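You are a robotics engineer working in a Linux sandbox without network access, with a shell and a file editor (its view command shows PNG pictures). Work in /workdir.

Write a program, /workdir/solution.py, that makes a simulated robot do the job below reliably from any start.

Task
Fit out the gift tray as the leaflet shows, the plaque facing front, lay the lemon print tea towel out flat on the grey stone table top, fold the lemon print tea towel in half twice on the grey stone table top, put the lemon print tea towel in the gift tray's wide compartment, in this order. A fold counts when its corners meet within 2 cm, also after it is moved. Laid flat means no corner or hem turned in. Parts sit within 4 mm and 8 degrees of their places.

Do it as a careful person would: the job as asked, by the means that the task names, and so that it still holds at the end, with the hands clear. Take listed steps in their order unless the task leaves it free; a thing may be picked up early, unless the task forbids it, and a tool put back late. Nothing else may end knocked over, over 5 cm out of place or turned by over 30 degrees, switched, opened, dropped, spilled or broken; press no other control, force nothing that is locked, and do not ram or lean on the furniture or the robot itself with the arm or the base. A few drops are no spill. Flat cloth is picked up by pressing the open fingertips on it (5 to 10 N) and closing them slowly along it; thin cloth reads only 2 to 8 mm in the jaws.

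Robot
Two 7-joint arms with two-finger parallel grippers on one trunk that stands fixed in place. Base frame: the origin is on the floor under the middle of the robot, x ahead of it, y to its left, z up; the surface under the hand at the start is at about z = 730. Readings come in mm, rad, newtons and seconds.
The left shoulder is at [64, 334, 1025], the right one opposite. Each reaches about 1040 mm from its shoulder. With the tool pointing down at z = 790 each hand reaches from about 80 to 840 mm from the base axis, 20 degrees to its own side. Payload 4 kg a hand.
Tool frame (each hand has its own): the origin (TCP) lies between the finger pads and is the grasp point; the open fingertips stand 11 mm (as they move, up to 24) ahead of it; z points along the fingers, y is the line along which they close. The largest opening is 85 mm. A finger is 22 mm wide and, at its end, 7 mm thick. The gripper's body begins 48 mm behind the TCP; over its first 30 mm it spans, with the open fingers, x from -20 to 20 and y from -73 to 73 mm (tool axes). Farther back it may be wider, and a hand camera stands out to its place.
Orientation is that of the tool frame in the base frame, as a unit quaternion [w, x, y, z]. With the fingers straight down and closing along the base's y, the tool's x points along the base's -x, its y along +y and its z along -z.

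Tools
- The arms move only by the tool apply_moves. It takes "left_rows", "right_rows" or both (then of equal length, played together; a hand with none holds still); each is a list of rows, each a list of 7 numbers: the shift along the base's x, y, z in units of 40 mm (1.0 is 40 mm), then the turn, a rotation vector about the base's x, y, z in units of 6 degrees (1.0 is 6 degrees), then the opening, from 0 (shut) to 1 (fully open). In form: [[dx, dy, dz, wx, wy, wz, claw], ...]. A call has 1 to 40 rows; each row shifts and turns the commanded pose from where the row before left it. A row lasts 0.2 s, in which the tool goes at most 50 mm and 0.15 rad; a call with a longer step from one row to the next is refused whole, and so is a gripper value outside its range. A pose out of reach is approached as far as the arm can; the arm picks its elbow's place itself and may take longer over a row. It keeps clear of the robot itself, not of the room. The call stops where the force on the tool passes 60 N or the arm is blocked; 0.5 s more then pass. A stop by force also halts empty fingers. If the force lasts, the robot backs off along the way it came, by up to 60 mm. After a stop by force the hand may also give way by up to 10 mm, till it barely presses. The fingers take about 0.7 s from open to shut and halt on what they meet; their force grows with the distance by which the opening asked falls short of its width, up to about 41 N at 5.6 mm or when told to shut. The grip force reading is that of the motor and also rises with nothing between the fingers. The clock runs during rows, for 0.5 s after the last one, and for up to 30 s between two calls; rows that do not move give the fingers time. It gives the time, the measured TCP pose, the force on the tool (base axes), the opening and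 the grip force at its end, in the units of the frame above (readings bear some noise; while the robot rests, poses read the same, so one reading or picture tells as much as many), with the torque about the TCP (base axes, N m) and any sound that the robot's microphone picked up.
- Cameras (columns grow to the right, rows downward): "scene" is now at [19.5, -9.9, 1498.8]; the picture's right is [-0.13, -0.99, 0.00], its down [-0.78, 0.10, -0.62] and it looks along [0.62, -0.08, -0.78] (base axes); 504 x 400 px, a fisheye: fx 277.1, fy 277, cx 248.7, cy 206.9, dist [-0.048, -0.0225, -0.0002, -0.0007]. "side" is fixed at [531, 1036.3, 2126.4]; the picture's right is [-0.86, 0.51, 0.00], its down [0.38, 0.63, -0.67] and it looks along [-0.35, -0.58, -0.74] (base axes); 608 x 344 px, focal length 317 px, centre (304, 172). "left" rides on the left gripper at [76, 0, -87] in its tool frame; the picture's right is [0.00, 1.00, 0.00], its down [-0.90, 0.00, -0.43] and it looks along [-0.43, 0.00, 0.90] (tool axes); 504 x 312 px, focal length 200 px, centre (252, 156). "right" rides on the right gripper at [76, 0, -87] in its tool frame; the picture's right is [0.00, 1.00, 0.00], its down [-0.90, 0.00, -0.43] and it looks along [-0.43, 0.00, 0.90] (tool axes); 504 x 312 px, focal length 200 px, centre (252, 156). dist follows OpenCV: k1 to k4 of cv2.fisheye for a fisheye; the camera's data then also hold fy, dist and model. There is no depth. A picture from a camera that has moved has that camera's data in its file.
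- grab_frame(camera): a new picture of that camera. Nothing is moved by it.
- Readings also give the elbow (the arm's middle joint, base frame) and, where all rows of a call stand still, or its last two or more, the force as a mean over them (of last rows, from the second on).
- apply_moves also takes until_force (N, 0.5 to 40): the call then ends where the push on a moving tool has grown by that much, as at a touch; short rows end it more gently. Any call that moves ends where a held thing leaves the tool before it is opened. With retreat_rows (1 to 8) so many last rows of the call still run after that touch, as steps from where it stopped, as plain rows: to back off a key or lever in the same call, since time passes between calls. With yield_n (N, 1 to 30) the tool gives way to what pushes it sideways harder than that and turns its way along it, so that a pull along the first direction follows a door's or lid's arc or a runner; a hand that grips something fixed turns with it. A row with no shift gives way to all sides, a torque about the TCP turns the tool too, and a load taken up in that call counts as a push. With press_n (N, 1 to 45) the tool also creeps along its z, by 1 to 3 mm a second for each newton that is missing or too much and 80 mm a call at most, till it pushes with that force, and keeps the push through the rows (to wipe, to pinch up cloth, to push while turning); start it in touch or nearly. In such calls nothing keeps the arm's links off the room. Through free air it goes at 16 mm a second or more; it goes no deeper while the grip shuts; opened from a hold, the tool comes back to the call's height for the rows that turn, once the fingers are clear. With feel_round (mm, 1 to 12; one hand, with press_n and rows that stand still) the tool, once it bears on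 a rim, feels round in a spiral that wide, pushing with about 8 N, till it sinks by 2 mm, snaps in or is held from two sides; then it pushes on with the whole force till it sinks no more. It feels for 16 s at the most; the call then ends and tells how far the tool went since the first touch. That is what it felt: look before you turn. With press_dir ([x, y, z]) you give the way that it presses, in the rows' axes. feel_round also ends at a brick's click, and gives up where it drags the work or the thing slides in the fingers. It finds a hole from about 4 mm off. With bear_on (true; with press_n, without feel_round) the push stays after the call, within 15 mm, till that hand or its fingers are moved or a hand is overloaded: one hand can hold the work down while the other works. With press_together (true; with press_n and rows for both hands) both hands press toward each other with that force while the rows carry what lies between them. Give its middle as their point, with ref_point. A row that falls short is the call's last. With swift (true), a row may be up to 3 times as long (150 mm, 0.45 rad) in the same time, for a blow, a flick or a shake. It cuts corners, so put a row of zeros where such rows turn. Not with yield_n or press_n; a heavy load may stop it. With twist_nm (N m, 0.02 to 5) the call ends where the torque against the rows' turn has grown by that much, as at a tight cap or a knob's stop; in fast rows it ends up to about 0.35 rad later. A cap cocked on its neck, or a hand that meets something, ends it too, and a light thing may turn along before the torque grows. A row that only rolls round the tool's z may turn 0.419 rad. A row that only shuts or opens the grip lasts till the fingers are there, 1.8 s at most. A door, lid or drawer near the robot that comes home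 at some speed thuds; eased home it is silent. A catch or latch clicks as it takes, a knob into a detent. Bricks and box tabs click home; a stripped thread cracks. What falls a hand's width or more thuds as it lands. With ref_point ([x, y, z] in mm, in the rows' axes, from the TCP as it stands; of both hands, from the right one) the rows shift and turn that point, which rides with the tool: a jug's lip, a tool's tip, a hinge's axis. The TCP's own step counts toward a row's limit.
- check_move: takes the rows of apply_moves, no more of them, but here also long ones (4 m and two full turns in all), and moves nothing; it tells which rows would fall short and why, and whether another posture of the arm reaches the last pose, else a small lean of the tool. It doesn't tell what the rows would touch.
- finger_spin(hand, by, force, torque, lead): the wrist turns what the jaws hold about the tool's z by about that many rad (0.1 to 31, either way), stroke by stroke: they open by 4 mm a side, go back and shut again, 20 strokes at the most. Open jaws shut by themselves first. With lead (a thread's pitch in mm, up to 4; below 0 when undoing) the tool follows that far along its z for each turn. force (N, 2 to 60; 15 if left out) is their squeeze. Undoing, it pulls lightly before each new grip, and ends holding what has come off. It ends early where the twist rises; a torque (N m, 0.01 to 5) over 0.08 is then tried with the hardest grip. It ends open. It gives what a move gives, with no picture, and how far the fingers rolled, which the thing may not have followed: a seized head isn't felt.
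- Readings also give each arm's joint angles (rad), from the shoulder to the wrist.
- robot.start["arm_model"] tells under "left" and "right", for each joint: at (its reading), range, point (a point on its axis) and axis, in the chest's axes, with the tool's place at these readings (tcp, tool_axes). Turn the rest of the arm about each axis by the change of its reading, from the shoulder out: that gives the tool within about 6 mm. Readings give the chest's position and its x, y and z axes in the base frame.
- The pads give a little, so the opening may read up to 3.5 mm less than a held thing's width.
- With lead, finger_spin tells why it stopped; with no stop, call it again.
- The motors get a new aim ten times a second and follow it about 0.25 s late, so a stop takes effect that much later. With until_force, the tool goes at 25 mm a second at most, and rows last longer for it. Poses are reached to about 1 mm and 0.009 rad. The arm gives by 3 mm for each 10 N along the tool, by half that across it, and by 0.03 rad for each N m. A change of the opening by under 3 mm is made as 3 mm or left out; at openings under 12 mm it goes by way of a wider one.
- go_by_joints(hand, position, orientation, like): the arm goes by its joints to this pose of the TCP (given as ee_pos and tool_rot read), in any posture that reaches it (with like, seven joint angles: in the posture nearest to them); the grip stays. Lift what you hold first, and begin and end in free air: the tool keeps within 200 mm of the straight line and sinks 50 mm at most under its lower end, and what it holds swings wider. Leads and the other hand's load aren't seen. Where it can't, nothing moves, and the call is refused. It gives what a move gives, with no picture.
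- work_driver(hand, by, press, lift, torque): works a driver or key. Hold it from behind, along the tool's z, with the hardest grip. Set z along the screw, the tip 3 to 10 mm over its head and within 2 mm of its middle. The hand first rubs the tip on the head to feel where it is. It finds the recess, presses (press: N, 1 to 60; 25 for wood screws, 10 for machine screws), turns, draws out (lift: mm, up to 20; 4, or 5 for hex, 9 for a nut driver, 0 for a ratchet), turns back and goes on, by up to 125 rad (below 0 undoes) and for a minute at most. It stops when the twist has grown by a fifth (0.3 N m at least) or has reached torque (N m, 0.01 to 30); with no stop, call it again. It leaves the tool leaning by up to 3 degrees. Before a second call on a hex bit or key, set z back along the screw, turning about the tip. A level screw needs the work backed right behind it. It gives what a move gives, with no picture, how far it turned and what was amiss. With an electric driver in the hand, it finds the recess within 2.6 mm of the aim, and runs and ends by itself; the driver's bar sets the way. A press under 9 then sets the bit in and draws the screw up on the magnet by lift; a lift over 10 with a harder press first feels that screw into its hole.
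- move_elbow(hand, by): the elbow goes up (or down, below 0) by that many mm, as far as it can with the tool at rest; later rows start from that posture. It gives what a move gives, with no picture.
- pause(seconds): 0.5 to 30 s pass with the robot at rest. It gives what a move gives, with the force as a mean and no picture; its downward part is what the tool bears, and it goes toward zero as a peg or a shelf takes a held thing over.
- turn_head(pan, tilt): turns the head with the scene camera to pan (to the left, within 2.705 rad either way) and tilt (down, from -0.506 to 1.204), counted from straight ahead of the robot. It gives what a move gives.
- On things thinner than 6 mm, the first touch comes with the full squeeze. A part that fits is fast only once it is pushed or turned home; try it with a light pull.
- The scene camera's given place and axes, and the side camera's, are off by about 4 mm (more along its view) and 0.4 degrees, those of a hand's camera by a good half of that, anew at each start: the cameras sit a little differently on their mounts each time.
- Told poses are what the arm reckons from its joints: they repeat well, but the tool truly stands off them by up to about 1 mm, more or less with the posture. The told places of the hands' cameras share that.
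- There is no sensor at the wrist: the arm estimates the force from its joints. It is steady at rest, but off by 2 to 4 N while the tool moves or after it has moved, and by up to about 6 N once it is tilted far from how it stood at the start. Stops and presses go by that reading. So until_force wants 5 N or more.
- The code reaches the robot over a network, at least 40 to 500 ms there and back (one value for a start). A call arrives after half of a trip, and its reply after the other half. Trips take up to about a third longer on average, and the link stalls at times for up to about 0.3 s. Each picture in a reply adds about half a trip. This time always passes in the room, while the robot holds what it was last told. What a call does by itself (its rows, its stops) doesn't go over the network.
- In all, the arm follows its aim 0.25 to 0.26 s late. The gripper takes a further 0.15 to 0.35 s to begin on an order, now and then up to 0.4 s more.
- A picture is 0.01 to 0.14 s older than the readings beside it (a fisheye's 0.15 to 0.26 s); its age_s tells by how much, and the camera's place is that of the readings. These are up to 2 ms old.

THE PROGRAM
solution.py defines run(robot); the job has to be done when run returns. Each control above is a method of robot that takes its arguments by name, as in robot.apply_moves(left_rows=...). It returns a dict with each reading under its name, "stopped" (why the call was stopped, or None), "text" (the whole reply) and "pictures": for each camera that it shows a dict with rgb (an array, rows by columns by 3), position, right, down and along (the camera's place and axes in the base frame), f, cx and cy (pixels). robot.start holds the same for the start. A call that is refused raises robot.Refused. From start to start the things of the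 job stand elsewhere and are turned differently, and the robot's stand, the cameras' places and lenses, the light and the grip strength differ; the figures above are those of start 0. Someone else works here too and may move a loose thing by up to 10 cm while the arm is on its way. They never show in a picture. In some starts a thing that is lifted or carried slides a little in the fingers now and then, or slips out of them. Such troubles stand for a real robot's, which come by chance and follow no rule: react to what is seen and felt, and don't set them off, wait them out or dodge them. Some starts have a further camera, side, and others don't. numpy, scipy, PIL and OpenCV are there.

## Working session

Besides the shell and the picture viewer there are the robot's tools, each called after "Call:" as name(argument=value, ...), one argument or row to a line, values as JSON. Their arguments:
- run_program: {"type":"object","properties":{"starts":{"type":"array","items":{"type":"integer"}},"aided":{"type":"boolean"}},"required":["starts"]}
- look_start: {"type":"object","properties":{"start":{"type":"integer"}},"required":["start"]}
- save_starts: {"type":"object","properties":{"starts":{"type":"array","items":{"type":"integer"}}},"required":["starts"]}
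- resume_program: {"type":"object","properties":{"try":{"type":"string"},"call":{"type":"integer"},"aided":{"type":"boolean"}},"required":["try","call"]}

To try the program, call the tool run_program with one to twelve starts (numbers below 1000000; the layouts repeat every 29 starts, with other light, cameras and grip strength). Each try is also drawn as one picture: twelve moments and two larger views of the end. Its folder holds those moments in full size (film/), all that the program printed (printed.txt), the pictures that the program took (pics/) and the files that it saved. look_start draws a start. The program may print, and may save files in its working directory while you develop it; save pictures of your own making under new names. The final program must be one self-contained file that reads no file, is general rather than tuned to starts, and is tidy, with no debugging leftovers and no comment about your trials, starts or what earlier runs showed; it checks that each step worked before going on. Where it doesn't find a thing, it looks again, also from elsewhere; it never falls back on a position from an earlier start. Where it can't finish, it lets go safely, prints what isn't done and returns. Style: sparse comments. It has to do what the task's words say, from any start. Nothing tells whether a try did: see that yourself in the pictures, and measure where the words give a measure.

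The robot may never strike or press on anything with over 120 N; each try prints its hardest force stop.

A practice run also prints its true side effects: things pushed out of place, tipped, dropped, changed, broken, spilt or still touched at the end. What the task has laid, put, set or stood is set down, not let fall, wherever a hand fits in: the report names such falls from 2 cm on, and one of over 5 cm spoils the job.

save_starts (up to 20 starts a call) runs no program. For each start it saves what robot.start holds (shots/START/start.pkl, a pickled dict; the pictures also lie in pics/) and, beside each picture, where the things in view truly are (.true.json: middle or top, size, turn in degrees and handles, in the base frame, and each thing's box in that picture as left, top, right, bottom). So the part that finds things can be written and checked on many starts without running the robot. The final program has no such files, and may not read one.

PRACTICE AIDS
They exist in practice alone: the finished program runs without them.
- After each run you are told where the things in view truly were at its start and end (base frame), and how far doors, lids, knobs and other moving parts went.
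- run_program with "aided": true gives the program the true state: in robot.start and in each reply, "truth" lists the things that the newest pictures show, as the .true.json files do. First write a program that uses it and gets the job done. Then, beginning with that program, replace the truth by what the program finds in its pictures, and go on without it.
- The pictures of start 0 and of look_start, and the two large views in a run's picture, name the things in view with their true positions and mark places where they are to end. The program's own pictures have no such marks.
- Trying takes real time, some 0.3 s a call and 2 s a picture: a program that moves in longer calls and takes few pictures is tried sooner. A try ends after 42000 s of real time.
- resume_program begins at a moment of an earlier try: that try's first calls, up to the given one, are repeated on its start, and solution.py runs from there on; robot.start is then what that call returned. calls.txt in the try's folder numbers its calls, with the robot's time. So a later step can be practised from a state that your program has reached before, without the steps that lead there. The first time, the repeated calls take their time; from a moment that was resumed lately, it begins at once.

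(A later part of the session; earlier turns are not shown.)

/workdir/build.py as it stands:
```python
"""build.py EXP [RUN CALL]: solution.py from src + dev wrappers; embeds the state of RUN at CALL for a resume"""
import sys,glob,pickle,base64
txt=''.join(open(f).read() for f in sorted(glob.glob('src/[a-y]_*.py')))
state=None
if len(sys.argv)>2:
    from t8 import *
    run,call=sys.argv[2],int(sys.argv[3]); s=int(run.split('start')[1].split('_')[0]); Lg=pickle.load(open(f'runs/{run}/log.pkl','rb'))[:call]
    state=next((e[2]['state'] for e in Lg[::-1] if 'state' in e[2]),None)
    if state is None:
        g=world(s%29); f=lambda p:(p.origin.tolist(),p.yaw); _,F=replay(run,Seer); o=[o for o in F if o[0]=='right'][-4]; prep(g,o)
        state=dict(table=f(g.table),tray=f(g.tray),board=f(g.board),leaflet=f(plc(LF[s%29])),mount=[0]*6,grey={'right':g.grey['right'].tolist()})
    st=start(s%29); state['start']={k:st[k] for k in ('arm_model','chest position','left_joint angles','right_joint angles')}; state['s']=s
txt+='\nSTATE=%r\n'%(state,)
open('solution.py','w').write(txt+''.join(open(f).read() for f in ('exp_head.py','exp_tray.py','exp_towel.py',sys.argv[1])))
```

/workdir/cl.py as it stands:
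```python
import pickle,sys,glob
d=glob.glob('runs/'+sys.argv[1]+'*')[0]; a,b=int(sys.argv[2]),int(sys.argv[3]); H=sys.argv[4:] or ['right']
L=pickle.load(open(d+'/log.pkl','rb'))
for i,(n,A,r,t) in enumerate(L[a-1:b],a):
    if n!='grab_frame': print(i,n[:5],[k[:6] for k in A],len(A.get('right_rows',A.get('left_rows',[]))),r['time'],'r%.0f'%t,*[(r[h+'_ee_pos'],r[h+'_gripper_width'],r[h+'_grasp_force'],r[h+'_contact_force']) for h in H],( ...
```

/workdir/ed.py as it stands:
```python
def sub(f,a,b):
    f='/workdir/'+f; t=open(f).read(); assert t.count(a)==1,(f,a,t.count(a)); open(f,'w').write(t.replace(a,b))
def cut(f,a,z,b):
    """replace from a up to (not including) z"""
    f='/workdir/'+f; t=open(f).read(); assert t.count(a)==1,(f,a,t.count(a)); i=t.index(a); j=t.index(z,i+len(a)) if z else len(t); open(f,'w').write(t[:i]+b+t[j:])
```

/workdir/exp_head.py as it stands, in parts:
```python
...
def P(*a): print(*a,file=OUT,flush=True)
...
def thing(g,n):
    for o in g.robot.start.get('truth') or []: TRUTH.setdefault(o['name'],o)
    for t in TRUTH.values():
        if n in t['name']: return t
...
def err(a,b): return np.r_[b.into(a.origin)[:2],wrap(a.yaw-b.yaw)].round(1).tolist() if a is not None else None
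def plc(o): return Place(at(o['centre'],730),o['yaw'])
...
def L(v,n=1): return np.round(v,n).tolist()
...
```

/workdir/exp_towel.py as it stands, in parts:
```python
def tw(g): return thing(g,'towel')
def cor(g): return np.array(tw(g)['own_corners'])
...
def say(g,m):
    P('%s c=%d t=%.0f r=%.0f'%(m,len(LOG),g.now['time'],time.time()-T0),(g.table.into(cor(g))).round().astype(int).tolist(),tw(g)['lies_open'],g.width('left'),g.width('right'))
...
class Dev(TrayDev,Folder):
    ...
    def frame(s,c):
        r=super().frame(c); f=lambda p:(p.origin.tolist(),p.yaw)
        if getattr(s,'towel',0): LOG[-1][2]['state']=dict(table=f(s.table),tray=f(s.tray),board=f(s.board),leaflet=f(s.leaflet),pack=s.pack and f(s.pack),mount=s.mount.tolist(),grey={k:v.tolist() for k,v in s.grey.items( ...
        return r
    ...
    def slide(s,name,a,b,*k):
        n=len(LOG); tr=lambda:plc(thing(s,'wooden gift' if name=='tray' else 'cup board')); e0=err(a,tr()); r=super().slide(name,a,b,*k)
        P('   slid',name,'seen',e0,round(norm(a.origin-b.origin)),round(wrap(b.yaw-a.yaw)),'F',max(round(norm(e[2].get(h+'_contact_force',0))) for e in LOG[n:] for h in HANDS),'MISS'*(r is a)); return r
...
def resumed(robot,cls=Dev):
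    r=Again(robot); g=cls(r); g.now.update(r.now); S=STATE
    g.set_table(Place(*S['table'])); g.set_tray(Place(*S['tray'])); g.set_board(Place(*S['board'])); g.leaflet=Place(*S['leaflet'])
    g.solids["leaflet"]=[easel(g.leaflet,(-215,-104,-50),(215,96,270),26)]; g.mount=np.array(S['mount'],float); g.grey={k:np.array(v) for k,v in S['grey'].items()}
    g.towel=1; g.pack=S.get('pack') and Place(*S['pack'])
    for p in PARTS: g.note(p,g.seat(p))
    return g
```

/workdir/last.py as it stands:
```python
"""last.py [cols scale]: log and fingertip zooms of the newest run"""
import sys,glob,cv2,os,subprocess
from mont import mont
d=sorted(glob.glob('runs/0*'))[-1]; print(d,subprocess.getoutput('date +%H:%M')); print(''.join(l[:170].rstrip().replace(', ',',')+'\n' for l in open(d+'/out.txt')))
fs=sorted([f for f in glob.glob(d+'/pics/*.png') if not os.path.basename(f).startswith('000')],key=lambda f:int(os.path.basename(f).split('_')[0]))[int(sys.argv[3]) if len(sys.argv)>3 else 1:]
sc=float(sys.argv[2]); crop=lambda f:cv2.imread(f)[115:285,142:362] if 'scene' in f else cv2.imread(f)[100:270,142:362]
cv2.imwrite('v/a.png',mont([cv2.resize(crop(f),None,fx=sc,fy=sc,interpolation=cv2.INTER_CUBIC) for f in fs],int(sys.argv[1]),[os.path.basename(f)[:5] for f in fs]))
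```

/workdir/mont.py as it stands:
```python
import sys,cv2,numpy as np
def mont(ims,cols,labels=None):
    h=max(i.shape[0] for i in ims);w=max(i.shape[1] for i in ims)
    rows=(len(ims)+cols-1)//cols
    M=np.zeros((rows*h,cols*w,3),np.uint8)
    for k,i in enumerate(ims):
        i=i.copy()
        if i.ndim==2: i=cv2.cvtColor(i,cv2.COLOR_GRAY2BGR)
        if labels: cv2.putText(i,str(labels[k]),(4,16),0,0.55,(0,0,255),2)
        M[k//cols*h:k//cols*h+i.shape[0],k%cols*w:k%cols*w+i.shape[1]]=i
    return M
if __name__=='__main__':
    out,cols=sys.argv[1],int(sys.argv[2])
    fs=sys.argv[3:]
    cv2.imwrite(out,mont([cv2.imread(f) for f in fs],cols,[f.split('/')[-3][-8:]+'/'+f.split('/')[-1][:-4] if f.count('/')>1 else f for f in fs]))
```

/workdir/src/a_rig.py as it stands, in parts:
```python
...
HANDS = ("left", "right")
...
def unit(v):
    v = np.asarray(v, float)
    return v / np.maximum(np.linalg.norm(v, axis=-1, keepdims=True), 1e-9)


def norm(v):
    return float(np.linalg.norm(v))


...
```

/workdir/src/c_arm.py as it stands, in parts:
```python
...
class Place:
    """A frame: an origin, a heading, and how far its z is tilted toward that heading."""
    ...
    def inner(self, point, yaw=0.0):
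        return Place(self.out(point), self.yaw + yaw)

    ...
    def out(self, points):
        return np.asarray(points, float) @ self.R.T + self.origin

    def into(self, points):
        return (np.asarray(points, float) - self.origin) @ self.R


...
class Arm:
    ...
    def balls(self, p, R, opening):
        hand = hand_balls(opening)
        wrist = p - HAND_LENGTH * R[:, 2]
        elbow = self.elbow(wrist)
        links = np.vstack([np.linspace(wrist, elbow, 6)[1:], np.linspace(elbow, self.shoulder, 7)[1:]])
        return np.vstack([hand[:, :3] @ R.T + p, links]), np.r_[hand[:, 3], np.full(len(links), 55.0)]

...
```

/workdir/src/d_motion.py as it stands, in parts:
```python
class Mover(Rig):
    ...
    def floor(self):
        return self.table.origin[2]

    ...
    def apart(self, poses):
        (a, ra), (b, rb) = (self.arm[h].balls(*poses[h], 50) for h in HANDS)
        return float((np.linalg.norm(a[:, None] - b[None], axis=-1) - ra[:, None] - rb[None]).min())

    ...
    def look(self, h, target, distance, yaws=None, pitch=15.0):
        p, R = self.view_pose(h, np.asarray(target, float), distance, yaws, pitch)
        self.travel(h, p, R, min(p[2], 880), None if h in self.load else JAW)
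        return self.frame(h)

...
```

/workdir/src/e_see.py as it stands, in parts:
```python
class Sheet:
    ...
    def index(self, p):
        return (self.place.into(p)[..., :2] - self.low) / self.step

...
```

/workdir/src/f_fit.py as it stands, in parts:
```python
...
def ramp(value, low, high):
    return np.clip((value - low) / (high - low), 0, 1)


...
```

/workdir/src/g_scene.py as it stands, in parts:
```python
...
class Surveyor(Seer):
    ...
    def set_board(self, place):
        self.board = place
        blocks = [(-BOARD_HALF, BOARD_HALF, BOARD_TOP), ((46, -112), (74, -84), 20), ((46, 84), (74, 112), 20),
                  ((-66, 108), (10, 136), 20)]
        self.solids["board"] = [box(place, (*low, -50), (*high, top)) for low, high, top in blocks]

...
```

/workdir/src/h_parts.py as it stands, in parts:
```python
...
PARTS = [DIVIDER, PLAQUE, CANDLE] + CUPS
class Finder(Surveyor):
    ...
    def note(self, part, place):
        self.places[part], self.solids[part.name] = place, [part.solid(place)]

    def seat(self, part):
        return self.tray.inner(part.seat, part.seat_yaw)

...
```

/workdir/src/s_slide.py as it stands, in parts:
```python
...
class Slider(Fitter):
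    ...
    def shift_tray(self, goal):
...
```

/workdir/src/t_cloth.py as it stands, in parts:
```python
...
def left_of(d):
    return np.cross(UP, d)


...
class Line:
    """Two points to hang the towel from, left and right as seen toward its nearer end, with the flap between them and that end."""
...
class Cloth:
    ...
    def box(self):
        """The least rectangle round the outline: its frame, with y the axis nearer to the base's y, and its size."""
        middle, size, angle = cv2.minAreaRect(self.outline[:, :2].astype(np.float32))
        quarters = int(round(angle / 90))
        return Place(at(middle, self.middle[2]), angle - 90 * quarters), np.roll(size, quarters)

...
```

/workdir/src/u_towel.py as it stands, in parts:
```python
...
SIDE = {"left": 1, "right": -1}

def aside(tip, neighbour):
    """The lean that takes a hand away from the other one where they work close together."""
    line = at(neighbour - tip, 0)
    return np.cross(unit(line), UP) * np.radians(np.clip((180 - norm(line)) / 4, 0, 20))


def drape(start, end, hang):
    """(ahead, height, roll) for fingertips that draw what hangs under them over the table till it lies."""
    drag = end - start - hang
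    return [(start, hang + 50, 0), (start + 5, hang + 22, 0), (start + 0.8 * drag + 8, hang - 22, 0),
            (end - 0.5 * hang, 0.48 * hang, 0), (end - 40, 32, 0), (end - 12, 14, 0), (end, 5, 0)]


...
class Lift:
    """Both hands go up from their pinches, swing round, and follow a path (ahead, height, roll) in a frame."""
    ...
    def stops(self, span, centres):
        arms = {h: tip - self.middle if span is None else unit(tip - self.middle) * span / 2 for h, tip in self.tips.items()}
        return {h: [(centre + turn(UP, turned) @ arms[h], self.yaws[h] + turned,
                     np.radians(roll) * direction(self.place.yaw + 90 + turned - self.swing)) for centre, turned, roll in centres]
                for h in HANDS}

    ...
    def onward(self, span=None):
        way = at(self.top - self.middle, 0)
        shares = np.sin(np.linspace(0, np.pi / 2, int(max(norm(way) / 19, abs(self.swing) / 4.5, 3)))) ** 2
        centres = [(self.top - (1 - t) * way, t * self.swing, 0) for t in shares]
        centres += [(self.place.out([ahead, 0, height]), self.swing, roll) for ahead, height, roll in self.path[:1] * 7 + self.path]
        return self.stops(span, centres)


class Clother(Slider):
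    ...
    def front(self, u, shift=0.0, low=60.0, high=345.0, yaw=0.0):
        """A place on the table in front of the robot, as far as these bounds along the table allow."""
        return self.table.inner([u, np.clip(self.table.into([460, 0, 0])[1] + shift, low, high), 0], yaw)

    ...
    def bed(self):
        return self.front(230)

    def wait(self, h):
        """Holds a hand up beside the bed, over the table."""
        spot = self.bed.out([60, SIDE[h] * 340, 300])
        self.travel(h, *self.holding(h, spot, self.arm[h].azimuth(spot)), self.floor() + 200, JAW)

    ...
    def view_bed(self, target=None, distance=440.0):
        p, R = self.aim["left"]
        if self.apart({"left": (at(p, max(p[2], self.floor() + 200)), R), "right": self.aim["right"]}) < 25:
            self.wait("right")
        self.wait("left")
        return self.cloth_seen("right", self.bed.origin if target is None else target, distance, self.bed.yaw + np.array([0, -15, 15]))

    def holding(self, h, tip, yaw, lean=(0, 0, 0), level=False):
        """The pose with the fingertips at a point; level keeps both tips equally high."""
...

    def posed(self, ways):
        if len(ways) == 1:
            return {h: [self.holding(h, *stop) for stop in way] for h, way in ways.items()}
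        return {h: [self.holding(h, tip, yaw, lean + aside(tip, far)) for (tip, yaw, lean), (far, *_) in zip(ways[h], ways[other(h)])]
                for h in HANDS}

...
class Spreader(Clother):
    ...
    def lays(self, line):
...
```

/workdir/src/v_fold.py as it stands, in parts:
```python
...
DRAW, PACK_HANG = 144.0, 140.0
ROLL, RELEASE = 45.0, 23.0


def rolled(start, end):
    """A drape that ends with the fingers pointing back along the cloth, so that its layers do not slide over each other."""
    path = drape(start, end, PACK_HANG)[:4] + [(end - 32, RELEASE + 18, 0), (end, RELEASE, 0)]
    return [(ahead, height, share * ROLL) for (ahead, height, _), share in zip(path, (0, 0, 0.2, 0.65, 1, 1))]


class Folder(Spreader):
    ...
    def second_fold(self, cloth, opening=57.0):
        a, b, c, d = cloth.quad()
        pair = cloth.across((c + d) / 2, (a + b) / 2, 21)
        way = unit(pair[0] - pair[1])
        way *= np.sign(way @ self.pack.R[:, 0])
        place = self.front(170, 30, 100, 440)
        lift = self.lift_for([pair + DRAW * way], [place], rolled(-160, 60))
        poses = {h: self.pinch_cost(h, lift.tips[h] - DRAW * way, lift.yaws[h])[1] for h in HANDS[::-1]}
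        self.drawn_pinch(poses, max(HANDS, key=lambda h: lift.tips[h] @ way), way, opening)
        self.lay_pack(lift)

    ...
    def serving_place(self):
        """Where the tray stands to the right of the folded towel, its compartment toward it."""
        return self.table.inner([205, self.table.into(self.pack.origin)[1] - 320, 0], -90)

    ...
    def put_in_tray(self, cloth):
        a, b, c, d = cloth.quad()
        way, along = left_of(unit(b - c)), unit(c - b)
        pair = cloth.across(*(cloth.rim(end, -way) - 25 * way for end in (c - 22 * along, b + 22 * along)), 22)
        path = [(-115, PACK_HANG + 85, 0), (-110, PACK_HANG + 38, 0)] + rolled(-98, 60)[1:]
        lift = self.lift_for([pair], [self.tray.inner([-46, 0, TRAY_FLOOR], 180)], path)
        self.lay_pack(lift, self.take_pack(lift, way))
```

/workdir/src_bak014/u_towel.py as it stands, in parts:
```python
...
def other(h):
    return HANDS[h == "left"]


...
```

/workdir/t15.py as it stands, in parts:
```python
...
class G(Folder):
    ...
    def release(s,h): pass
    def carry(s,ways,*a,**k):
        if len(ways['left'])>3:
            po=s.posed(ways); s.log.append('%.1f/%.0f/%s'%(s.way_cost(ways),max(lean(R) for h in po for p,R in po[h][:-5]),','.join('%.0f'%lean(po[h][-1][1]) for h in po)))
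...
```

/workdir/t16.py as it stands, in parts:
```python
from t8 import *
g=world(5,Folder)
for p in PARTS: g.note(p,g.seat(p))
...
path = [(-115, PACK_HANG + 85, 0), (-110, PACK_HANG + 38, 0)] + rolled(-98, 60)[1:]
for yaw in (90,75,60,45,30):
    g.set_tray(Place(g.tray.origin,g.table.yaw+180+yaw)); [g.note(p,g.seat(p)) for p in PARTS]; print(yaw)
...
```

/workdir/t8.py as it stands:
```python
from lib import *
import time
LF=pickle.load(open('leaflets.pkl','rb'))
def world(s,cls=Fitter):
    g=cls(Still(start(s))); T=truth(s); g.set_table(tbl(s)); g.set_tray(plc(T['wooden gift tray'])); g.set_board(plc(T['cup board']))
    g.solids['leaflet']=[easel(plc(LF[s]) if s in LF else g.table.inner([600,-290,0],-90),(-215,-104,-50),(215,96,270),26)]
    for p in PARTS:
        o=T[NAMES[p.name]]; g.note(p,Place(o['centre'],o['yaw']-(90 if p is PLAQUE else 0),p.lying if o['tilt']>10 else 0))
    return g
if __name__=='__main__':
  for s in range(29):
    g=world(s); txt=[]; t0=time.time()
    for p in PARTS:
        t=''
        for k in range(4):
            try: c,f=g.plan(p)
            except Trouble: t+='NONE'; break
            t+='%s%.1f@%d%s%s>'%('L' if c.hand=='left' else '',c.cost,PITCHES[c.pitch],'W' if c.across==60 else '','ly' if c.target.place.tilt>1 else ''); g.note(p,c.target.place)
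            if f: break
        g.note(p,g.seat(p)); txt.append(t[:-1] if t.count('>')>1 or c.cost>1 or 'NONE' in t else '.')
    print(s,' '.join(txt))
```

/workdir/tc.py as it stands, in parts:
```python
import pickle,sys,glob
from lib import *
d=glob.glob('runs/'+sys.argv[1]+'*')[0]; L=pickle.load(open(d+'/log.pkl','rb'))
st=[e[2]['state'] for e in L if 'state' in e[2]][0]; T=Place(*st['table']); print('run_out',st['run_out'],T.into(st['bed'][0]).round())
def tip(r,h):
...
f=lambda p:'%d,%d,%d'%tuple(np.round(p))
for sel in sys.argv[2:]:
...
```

```bash
cd /workdir && python - <<'E'
from ed import *
f='src/u_towel.py'; s=open(f).read()
i=s.index('def aside('); j=s.index('def drape('); s=s[:i]+s[j:]
i=s.index('    def posed('); j=s.index('    def carry(')
s=s[:i]+'''    def paired(self, stops):
        """Poses for both hands at their stops, leant apart as far as is needed to keep the arms clear of each other."""
        axis, options = left_of(unit(stops[0][0] - stops[1][0])), []
        for angle in np.radians(range(0, 22, 3)):
            poses = {h: self.holding(h, tip, yaw, lean + SIDE[h] * angle * axis) for h, (tip, yaw, lean) in zip(HANDS, stops)}
            options.append((self.apart(poses), poses))
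            if options[-1][0] > 38:
                break
        return max(options, key=lambda option: option[0])[1]

    def posed(self, ways):
        if len(ways) == 1:
            return {h: [self.holding(h, *stop) for stop in way] for h, way in ways.items()}
        pairs = [self.paired(stops) for stops in zip(ways["left"], ways["right"])]
        return {h: [poses[h] for poses in pairs] for h in HANDS}

'''+s[j:]
open(f,'w').write(s)
f='src/v_fold.py'
sub(f,"ROLL, RELEASE = 45.0, 23.0","RELEASE = 23.0"); sub(f,"def rolled(start, end):","def rolled(start, end, roll):"); sub(f,"share * ROLL","share * roll")
sub(f,"rolled(-160, 60)","rolled(-160, 60, 45)"); sub(f,"rolled(-98, 60)","rolled(-98, 57, 38)"); sub(f,"self.front(170, 30, 100, 440)","self.front(150, 30, 100, 440)")
E
python t15.py; python t15.py 1
```

```text
0 0.4/24/0,0 0.2/0/45,45 r10 the hands do not reach the towel together | 1 0.4/22/0,0 0.4/0/45,43 r0 (9,52) the hands do not reach the towel together | 2 0.4/22/0,0 0.3/0/45,45 r0 (1,58) the hands do not reach the towel together | 3 0.4/24/0,0 0.4/0/45,43 r0 the hands do not reach the towel together | 4 0.3/26/0,0 0.5/0/45,45 r0 the hands do not reach the towel together | 5 0.3/22/0,0 0.4/0/45,45 r0 the hands do not reach the towel together | 6 0.4/24/0,0 0.2/0/45,45 r0 the hands do not reach the towel together | 7 0.4/24/0,0 0.4/0/45,45 r10 the hands do not reach the towel together | 8 0.4/24/0,0 0.2/0/43,40 r0 the hands do not reach the towel together | 9 0.3/16/0,0 0.5/0/45,45 r0 (13,58) the hands do not reach the towel together | 10 0.3/14/0,0 0.6/0/45,45 r0 the hands do not reach the towel together | 11 0.6/12/0,0 0.5/0/43,45 r0 the hands do not reach the towel together | 12 0.4/24/0,0 0.4/0/45,45 r0 the hands do not reach the towel together | 13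 0.3/16/0,0 0.5/0/45,42 r0 the hands do not reach the towel together | 14 0.3/22/0,0 0.5/0/45,45 r0 the hands do not reach the towel together | 15 0.3/26/0,0 0.4/0/43,45 r0 the hands do not reach the towel together | 16 0.3/22/0,0 0.4/0/45,45 r0 the hands do not reach the towel together | 17 0.2/22/0,0 0.4/0/45,45 r0 the hands do not reach the towel together | 18 0.3/24/0,0 0.4/0/45,45 r0 the hands do not reach the towel together | 19 0.3/24/0,0 0.4/0/45,45 r0 the hands do not reach the towel together | 20 0.4/22/0,0 0.3/0/45,45 r0 the hands do not reach the towel together | 21 0.3/24/0,0 0.3/0/45,45 l20 the hands do not reach the towel together | 22 0.4/28/0,0 0.5/0/45,45 r0 the hands do not reach the towel together | 23 0.2/20/0,0 0.4/0/45,42 r0 (17,59) r0 the hands do not reach the towel together | 24 0.3/24/0,0 0.5/0/45,45 r0 the hands do not reach the towel together | 25 0.3/24/0,0 0.4/0/45,45 r0 the hands do not reach the towel together | 26 0.5/30/0,0 0.4/0/45,45 r0 the hands do not reach the towel together | 27 0.4/24/0,0 0.2/0/45,45 r0 (19,57) the hands do not reach the towel together | 28 0.4/22/0,0 0.3/0/45,45 r0 the hands do not reach the towel together | 1.0467615127563477
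0 1.1/46/0,0 NONE | 1 1.1/44/0,0 NONE | 2 NONE 1.2/38/0,0 | 3 0.9/38/0,0 NONE | 4 1.1/48/0,0 NONE | 5 1.2/42/0,0 NONE | 6 1.3/44/0,0 NONE | 7 NONE 1.1/44/0,0 | 8 NONE NONE | 9 1.2/40/0,0 1.2/40/0,0 | 10 inf/40/0,0 2.3/65/0,12 | 11 1.5/58/0,0 NONE | 12 0.9/40/0,0 NONE | 13 1.1/38/0,0 NONE | 14 inf/40/0,0 2.3/64/0,10 | 15 NONE 1.0/40/0,0 | 16 inf/42/0,0 inf/42/0,0 | 17 NONE 1.2/40/0,0 | 18 1.0/38/0,0 NONE | 19 1.0/46/0,0 NONE | 20 NONE 1.1/42/0,0 | 21 NONE 1.1/42/0,0 | 22 1.3/50/0,0 NONE | 23 1.0/40/0,0 NONE | 24 1.1/46/0,0 NONE | 25 1.1/44/0,0 NONE | 26 1.3/52/0,0 NONE | 27 1.1/38/0,0 NONE | 28 NONE 1.1/44/0,0 | 3.1942038536071777
```

```bash
cd /workdir && sed -i 's/rolled(-98, 60)/rolled(-98,57,38)/; s/for yaw in (90,75,60,45,30)/for yaw in (90,60,45)/; s/world(5,/world(8,/' t16.py && python t16.py && python - <<'E'
from t8 import *
g=world(8,Folder)
for p in PARTS: g.note(p,g.seat(p))
g.set_board(g.table.inner([625,g.table.into(g.board.origin)[1],0],-90)); bed=g.front(205)
for e in (1,-1):
  line=Line(bed.out([-142*e,172*e,0]),bed.out([142*e,172*e,0]),53,0); print([(g.table.into(p.origin)[1].round(),round(p.yaw)) for p,_ in g.lays(line)])
  place,path=[l for l in g.lays(line) if l[0].yaw*e>0][0]
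  for hands in (HANDS,HANDS[::-1]):
    lift=Lift(dict(zip(hands,line.ends)),{h:0 for h in HANDS},0,place,path); w=lift.onward(); po=g.posed(w)
    gaps=[g.apart(dict(zip(HANDS,pair))) for pair in zip(*po.values())]; k=np.argmin(gaps)
    (a,ra),(b,rb)=(g.arm[h].balls(*po[h][k],50) for h in HANDS); D=np.linalg.norm(a[:,None]-b,axis=-1)-ra[:,None]-rb; i,j=np.unravel_index(D.argmin(),D.shape)
    print(e,hands,k,round(gaps[k]),[w[h][k][0].round() for h in HANDS],i-len(a),a[i].round(),j-len(b),b[j].round(),[(po[h][k][1][:,2]).round(2) for h in HANDS])
E
```

```text
('left', 'right') (np.float64(0.029958708353447955), np.float64(0.270890248160682)) 60.13844029304613
   left 0.2/546 0.2/534 0.3/489 0.3/415 0.3/302 0.2/241 0.3/216 0.3/216 0.3/216 0.0/361 0.3/342
   right 0.5/139 0.2/139 0.4/139 0.2/139 0.4/139 0.4/139 0.4/139 0.4/139 0.4/139 0.2/137 0.4/127
   gap [75, 73, 60, 42, 10, 10, 5, 5, 5, 88, 55]
('right', 'left') (np.float64(0.0), np.float64(0.0)) 58.6407506541739
   left 0.5/325 0.2/329 0.5/322 0.3/275 0.2/294 0.5/308 0.4/313 0.4/313 0.4/313 0.0/137 0.0/112
   right 0.2/139 0.0/139 0.3/139 0.3/139 0.2/138 0.3/133 0.3/137 0.3/137 0.3/137 0.0/139 0.0/139
   gap [25, 38, 44, 65, 79, 86, 91, 91, 91, 57, 56]
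90
   left 0.0/318 0.0/318 0.0/300 0.0/249 0.0/199 0.0/196 0.3/180 0.2/167 0.3/166 0.3/166 0.3/166 0.5/72 0.3/2
   right 0.0/139 0.0/139 0.0/139 0.0/139 0.0/139 0.0/139 0.0/134 0.0/127 0.0/127 0.0/127 0.0/127 0.0/63 0.0/5
   gap [47, 47, 47, 47, 47, 45, 10, 27, 25, 25, 25, 17, 63]
60
   left 0.0/287 0.0/287 0.0/269 0.0/226 0.0/194 0.0/193 0.1/176 0.3/169 0.3/168 0.3/168 0.3/168 0.0/72 0.0/5
   right 0.0/139 0.0/139 0.0/139 0.0/139 0.0/139 0.0/139 0.0/118 0.0/112 0.0/111 0.0/111 0.0/111 0.0/63 0.3/5
   gap [47, 47, 47, 47, 47, 45, 41, 42, 40, 40, 40, 49, 47]
45
   left 0.0/278 0.0/270 0.0/235 0.0/202 0.0/193 0.0/176 0.2/169 0.3/169 0.3/169 0.3/169 0.0/72 0.0/5
   right 0.0/139 0.0/139 0.0/139 0.0/139 0.0/139 0.0/118 0.0/110 0.0/109 0.0/109 0.0/109 0.0/64 0.3/8
   gap [47, 47, 47, 47, 47, 60, 49, 48, 48, 48, 46, 40]
[(np.float64(70.0), 92), (np.float64(70.0), -88), (np.float64(120.0), 92), (np.float64(120.0), -88), (np.float64(60.0), 92), (np.float64(60.0), -88)]
1 ('left', 'right') 33 -20 [array([ 331., -221., 1086.]), array([ 615., -212., 1086.])] -14 [ 305. -197. 1347.] -7 [ 308. -279. 1361.] [array([ 0.1 , -0.09, -0.99]), array([ 0.02,  0.01, -1.  ])]
1 ('right', 'left') 0 25 [array([ 602.,  177., 1158.]), array([ 318.,  167., 1158.])] -7 [ 277.  285. 1383.] -15 [ 236.  164. 1371.] [array([ 0.1 , -0.14, -0.98]), array([ 0.36,  0.01, -0.93])]
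[(np.float64(70.0), 92), (np.float64(70.0), -88), (np.float64(120.0), 92), (np.float64(120.0), -88), (np.float64(60.0), 92), (np.float64(60.0), -88)]
-1 ('left', 'right') 33 -7 [array([ 600.,  222., 1086.]), array([ 316.,  212., 1086.])] -6 [ 261.  300. 1311.] -15 [ 235.  209. 1299.] [array([-0.02, -0.08, -1.  ]), array([ 0.36,  0.01, -0.93])]
-1 ('right', 'left') 0 11 [array([ 330., -177., 1158.]), array([ 614., -167., 1158.])] -15 [ 283. -157. 1380.] -7 [ 281. -271. 1378.] [array([ 0.2 , -0.09, -0.98]), array([ 0.14,  0.08, -0.99])]
```

```bash
cd /workdir && python - <<'E'
from ed import *
f='src/u_towel.py'
sub(f,"axis, options = left_of(unit(stops[0][0] - stops[1][0])), []","axis, options = left_of(unit(unit(stops[0][0] - stops[1][0]) + [0, 3, 0])), []")
sub(f,"range(0, 22, 3)","range(0, 28, 3)")
E
python t15.py | cut -c1-2300; python t15.py 1
```

```text
0 0.4/24/0,0 0.2/0/45,45 r10 0.6/21/42,38 r10 | 1 0.4/22/0,0 0.4/0/45,43 r0 (9,52) 0.6/21/42,38 r0 (9,52) | 2 0.4/22/0,0 0.3/0/45,45 r0 (1,58) 0.6/21/42,38 r0 (1,58) | 3 0.4/12/0,0 0.4/0/45,43 r0 0.6/21/40,38 r0 | 4 0.4/9/0,0 0.5/0/45,45 r0 0.6/24/38,38 r0 | 5 0.3/22/0,0 0.4/0/45,45 r0 0.5/21/40,38 r0 | 6 0.4/24/0,0 0.2/0/45,45 r0 0.6/21/42,38 r0 | 7 0.4/12/0,0 0.4/0/45,45 r10 0.9/18/43,35 r10 | 8 0.4/24/0,0 0.2/0/43,40 r0 1.9/20/44,35 r0 | 9 0.3/16/0,0 0.5/0/45,45 r0 (13,58) 0.6/21/38,38 r0 (13,58) | 10 0.3/14/0,0 0.6/0/45,45 r0 0.5/18/38,38 r0 | 11 0.6/12/0,0 0.5/0/43,45 r0 the hands do not reach the towel together | 12 0.4/24/0,0 0.4/0/45,45 r0 0.6/21/40,38 r0 | 13 0.3/16/0,0 0.5/0/45,42 r0 0.5/18/40,38 r0 | 14 0.3/22/0,0 0.5/0/45,45 r0 0.5/21/40,38 r0 | 15 0.4/12/0,0 0.4/0/43,45 r0 1.9/18/44,35 r0 | 16 0.3/22/0,0 0.4/0/45,45 r0 0.5/21/40,38 r0 | 17 0.2/22/0,0 0.4/0/45,45 r0 0.5/21/40,38 r0 | 18 0.3/24/0,0 0.4/0/45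,45 r0 0.6/21/40,38 r0 | 19 0.3/24/0,0 0.4/0/45,45 r0 0.5/21/41,35 r0 | 20 0.4/12/0,0 0.3/0/45,45 r0 0.6/21/40,38 r0 | 21 0.3/24/0,0 0.3/0/45,45 l20 0.6/18/40,38 l20 | 22 0.4/28/0,0 0.5/0/45,45 r0 0.9/18/43,35 r0 | 23 0.2/20/0,0 0.4/0/45,42 r0 (17,59) r0 0.6/19/40,38 r0 (18,58) r0 (17,250) | 24 0.3/24/0,0 0.5/0/45,45 r0 0.6/24/38,38 r0 | 25 0.3/24/0,0 0.4/0/45,45 r0 0.6/24/41,35 r0 | 26 0.5/30/0,0 0.4/0/45,45 r0 0.6/27/42,38 r0 | 27 0.4/24/0,0 0.2/0/45,45 r0 (19,57) 0.6/21/42,38 r0 (19,57) | 28 0.3/6/0,0 0.3/0/45,45 r0 0.6/15/40,38 r0 | 1.1405162811279297
0 1.1/46/0,0 1.0/40/0,0 | 1 1.0/44/0,0 1.1/42/0,0 | 2 1.1/44/0,0 1.0/38/0,0 | 3 0.9/38/0,0 1.1/40/0,0 | 4 1.1/48/0,0 1.8/65/0,20 | 5 1.1/42/0,0 1.0/40/0,0 | 6 1.0/44/0,0 1.1/42/0,0 | 7 1.0/42/0,0 1.1/44/0,0 | 8 1.2/46/0,0 1.1/46/0,0 | 9 1.0/40/0,0 1.0/40/0,0 | 10 1.0/40/0,0 1.1/46/0,0 | 11 1.4/58/0,0 1.7/62/8,0 | 12 0.9/40/0,0 1.1/44/0,0 | 13 1.0/38/0,0 1.1/44/0,0 | 14 1.0/40/0,0 1.1/40/0,0 | 15 1.0/42/0,0 1.0/40/0,0 | 16 1.1/42/0,0 1.0/42/0,0 | 17 1.0/40/0,0 1.1/40/0,0 | 18 1.0/38/0,0 1.0/40/0,0 | 19 1.0/46/0,0 0.8/32/12,8 | 20 1.0/40/0,0 1.0/42/0,0 | 21 1.0/40/0,0 1.1/42/0,0 | 22 1.2/50/0,0 1.0/36/0,0 | 23 1.0/40/0,0 1.0/42/0,0 | 24 1.1/46/0,0 0.8/32/9,11 | 25 1.1/44/0,0 1.1/38/0,0 | 26 1.2/52/0,0 1.8/61/10,0 | 27 1.1/44/0,0 1.0/42/0,0 | 28 inf/62/12,18 1.1/44/0,0 | 1.124967098236084
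```

```bash
cd /workdir && python - <<'E'
from ed import *
sub('src/v_fold.py',"[205, self.table.into(self.pack.origin)[1] - 320, 0], -90)","[205, self.table.into(self.pack.origin)[1] - 345, 0], -112)")
sub('src/u_towel.py',"        axis, options = left_of(unit(unit(stops[0][0] - stops[1][0]) + [0, 3, 0])), []","        sideways = 3 * ramp(stops[0][0][2] - self.floor(), 50, 150)\n        axis, options = left_of(unit(unit(stops[0][0] - stops[1][0]) + [0, sideways, 0])), []")
E
python t15.py | tr '|' '\n' | cut -d' ' -f2,5- | tr '\n' '|'
cat > x6.py <<'E'
def snaps(g,m=''):
    for h in HANDS: g.frame(h)
    say(g,m); P('   ',gaps(g),tw(g)['top_z'])
class X(Dev):
    def lay_pack(s,*a): snaps(s,'held'); super().lay_pack(*a); snaps(s,'up')
    def carry(s,ways,*a,**k):
        super().carry(ways,*a,**k)
        if len(ways['left'])>3: snaps(s,'laid')
@guarded
def run(robot):
    g=resumed(robot,X); cloth=g.view_bed(g.bed.origin,380); g.pack=Place(cloth.middle,90)
    g.second_fold(cloth); g.shift_tray(g.serving_place()); P('tray',err(g.tray,plc(thing(g,'wooden gift'))))
    cloth=g.view_bed(g.pack.origin,300); P('FOLD2',cloth.box()[1].round())
    g.put_in_tray(cloth); g.wait('left'); g.look('right',g.tray.out([-46,0,0]),300); P(L(g.tray.into(cor(g)),0),L(g.tray.into(tw(g)['corners']),0))
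E
python build.py x6.py 022_start66 297
```

```text
0.4/24/0,0 0.6/14/38,38 r10 |1 r0 (9,42) 0.6/16/38,38 r0 (9,42) |2 r0 (1,113) r0 0.6/10/38,38 r0 r0 (1,413) |3 r0 0.6/16/38,38 r0 |4 r0 0.6/15/38,38 r0 |5 r0 r0 0.5/14/38,38 r0 r0 |6 r0 0.6/14/38,38 r0 |7 r30 0.6/10/38,38 r30 |8 r0 0.6/16/38,38 r0 |9 r0 (13,42) 0.4/12/38,38 r0 (13,42) |10 r0 0.5/10/38,38 r0 |11 r0 0.6/27/38,38 r0 |12 r0 0.5/16/38,38 r0 |13 r0 0.5/14/38,38 r0 |14 r0 0.5/12/38,38 r0 |15 r0 0.6/12/38,38 r0 |16 r0 0.6/13/38,38 r0 |17 r0 0.5/12/38,38 r0 |18 r0 r0 0.6/16/38,38 r0 (34,0) |19 r0 0.6/20/38,38 r0 |20 r0 0.6/12/38,38 r0 |21 r40 (30,14) 0.5/9/38,38 l20 l30 |22 r0 0.5/10/38,38 r0 |23 r0 (17,28) r0 0.6/16/38,38 r10 (-10,42) |24 r0 0.6/15/38,38 r0 |25 r0 0.5/17/38,38 r0 |26 r0 0.4/18/38,38 r0 |27 r0 (19,27) 0.5/16/38,38 r0 |28 r0 r0 0.3/9/38,38 r0 r0 |1.4456307888031006|
```

Call:
resume_program(
  try="022_start66",
  call=297,
  aided=true,
)

```text
start 66: the program ran to its end; ended at 718 s after 45 calls; force stops 0; side effects: gt towel is still touched; picture: runs/033_start66/film.png
truly, at the start (base frame, mm): wooden gift tray middle [508.0, -489.0, 748.0], turned -85.0 degrees; tray divider middle [437.0, 225.0, 761.0], turned -87.0 degrees; blue gift cup middle [381.0, 287.0, 764.0], turned -87.0 degrees; yellow gift cup middle [433.0, 340.0, 764.0], turned -87.0 degrees; green gift cup middle [362.0, 355.0, 764.0], turned -169.0 degrees; citrus candle middle [491.0, 320.0, 764.0], turned -92.0 degrees; gift plaque middle [554.0, 319.0, 768.0], turned -87.0 degrees; lemon print tea towel middle [445.0, -79.0, 749.0], its own corners [[531.0, -48.0, 731.0], [384.0, 27.0, 731.0], [411.0, -221.0, 731.0], [568.0, -87.0, 736.0]], 30% lying open; grey stone table top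 top [663.0, -63.0, 730.0], turned 92.0 degrees; gift tray's wide compartment top [504.0, -444.0, 736.0], turned -85.0 degrees; cup board middle [433.0, 285.0, 740.0], turned -87.0 degrees
truly, at the end (base frame, mm): wooden gift tray middle [484.0, -314.0, 748.0], turned -108.0 degrees; tray divider middle [467.0, -367.0, 759.0], turned -108.0 degrees; blue gift cup middle [359.0, -379.0, 764.0], turned 110.0 degrees; yellow gift cup middle [414.0, -397.0, 764.0], turned 171.0 degrees; green gift cup middle [469.0, -416.0, 764.0], turned -6.0 degrees; citrus candle middle [525.0, -434.0, 765.0], turned 113.0 degrees; gift plaque middle [563.0, -446.0, 768.0], turned -108.0 degrees; lemon print tea towel middle [475.0, -24.0, 825.0], its own corners [[524.0, -76.0, 830.0], [411.0, -80.0, 733.0], [395.0, -58.0, 731.0], [448.0, -81.0, 829.0]], 12% lying open; grey stone table top top [663.0, -63.0, 730.0], turned 92.0 degrees; gift tray's wide compartment top [498.0, -271.0, 736.0], turned -108.0 degrees
```

```bash
cd /workdir && python last.py 6 1.1
```

```text
runs/033_start66 06:52
S1r a=0.50 n=2 c=3 t=618 r=6 [[400,-48,2],[395,-48,1],[81,-48,1],[86,-50,4]] 0.51 84.8 85.2
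held c=11 t=644 r=131 [[372,86,2],[369,86,1],[100,104,1],[106,104,5]] 0.43 5.6 4.0
    [3,7,264,267,270,273] 758.0
laid c=16 t=658 r=252 [[95,-11,1],[76,-4,5],[63,18,1],[74,16,8]] 0.26 5.2 2.8
    [13,20,21,26,36,43] 767.0
up c=20 t=663 r=276 [[95,-11,1],[75,-4,5],[63,19,1],[73,17,9]] 0.28 26.4 26.0
    [13,22,22,26,37,44] 752.0
   slid tray seen [1.5,-0.1,-0.0] 182 -25 F 4
tray [2.2,0.3,-0.7]
S2r a=0.28 n=1 c=36 t=699 r=349 [[95,-11,1],[75,-4,5],[63,19,1],[73,17,9]] 0.28 85.2 85.2
FOLD2 [173. 252.]
held c=43 t=715 r=409 [[85,-8,1],[65,1,5],[55,23,1],[74,14,10]] 0.29 0.0 2.8
    [17,22,22,25,27,43] 751.0
olution.py",line 1986,in lay_pack
    self.carry(lift.rise(roll=roll),24)
    ~~~~~~~~~~^^^^^^^^^^^^^^^^^^^^^^^^^^
  File "solution.py",line 2139,in carry
    super().carry(ways,*a,**k)
    ~~~~~~~~~~~~~^^^^^^^^^^^^^
  File "solution.py",line 2112,in carry
    r=super().carry(ways,*a,**k)
  File "solution.py",line 1807,in carry
    raise Slipped("the towel slips out of the fingers")
<run_path>.Slipped: the towel slips out of the fingers
```

View /workdir/v/a.png

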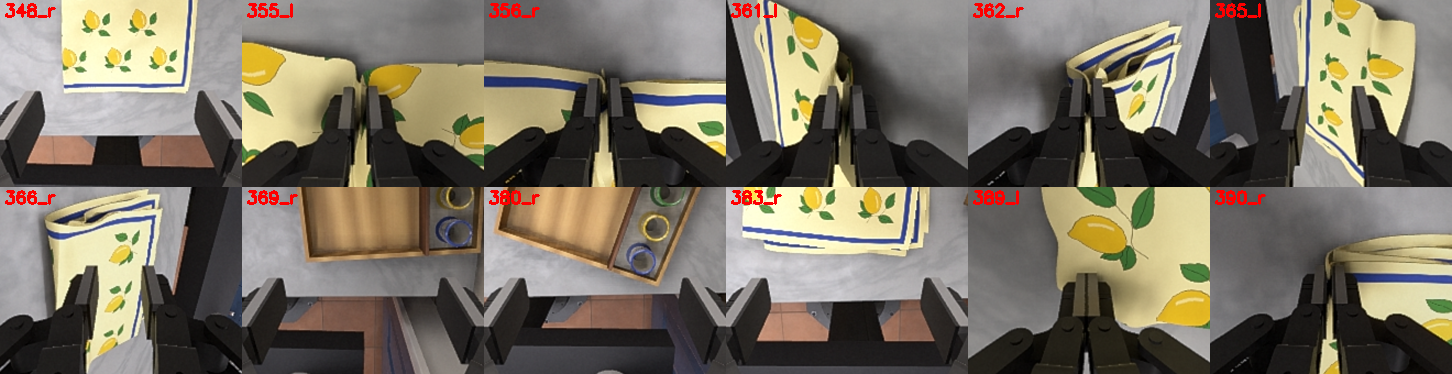

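```bash
cd /workdir && python cl.py 033_start66 4 19 left right | cut -c1-200; python tc.py 033_start66 9-16
```

```text
4 apply ['right_'] 20 623.4 r5 ([543.6, 342.9, 1052.3], 84.8, 0.1, [-0.5, -1.1, 0.1]) ([508.6, -108.6, 762.5], 57.2, 0.1, [-0.2, -0.2, 2.2]) 
5 apply ['left_r'] 17 627.5 r4 ([501.4, 78.0, 759.8], 56.8, 0.1, [-0.4, 0.6, 1.5]) ([508.6, -108.6, 762.4], 57.2, 0.0, [-0.3, -0.1, 2.1]) 
6 apply ['left_r', 'until_'] 1 628.9 r5 ([501.8, 77.9, 751.9], 57.2, 0.4, [-0.6, -0.3, 2.9]) ([508.6, -108.6, 762.4], 57.2, 0.1, [-0.3, 0.0, 2.2]) in row 1 (left hand): the force on the tool changed 
7 apply ['left_r', 'press_', 'press_'] 18 638.4 r61 ([501.5, 77.8, 756.2], 5.6, 6.9, [0.2, -1.5, 6.0]) ([508.6, -108.6, 762.4], 57.2, 0.1, [-0.3, 0.0, 2.1]) 
8 apply ['right_', 'until_'] 1 639.8 r11 ([501.4, 77.8, 756.6], 5.6, 6.7, [0.5, -1.1, 1.7]) ([509.6, -108.5, 752.4], 57.2, 0.6, [-0.1, -0.2, 3.6]) in row 1 (right hand): the force on the tool changed
9 apply ['left_r', 'right_', 'press_', 'press_'] 18 644.1 r34 ([496.3, 220.4, 756.4], 5.6, 7.1, [0.7, -3.9, 6.0]) ([502.5, 35.1, 756.6], 4.0, 4.1, [-1.6, -1.5, 7.4]) 
12 apply ['left_r', 'right_'] 10 648.0 r25 ([495.4, 222.8, 940.8], 5.6, 7.2, [0.1, -1.2, 0.0]) ([502.4, 37.1, 939.7], 3.2, 41.8, [-0.1, -1.1, 1.5]) 
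13 apply ['left_r', 'right_'] 40 656.6 r74 ([411.2, 123.6, 814.1], 5.2, 6.3, [-0.8, -4.3, -0.1]) ([416.3, -63.1, 813.5], 2.8, 41.5, [-0.5, 0.2, 0.7]) 
14 apply ['left_r', 'right_'] 5 658.3 r18 ([484.5, 126.6, 766.7], 5.2, 6.0, [-1.5, -3.5, -0.8]) ([489.9, -61.6, 767.6], 2.8, 41.4, [-0.8, -0.2, 1.4]) 
17 apply ['left_r', 'right_'] 4 660.8 r14 ([478.7, 126.2, 773.3], 26.4, 0.1, [0.1, -3.0, -1.0]) ([482.8, -62.0, 773.8], 26.0, 0.1, [-0.2, -1.2, 1.4]) 
18 apply ['left_r', 'right_'] 7 662.9 r8 ([506.1, 127.0, 852.7], 26.4, 0.0, [-1.8, -2.5, 0.4]) ([509.1, -63.2, 853.8], 26.0, 0.1, [-0.2, -1.9, 1.2]) Traceback (most recent call last):
  File "/workdir/tc.py", line 4, in <module>
    st=[e[2]['state'] for e in L if 'state' in e[2]][0]; T=Place(*st['table']); print('run_out',st['run_out'],T.into(st['bed'][0]).round())
                                                                                                ~~^^^^^^^^^^^
KeyError: 'run_out'
```

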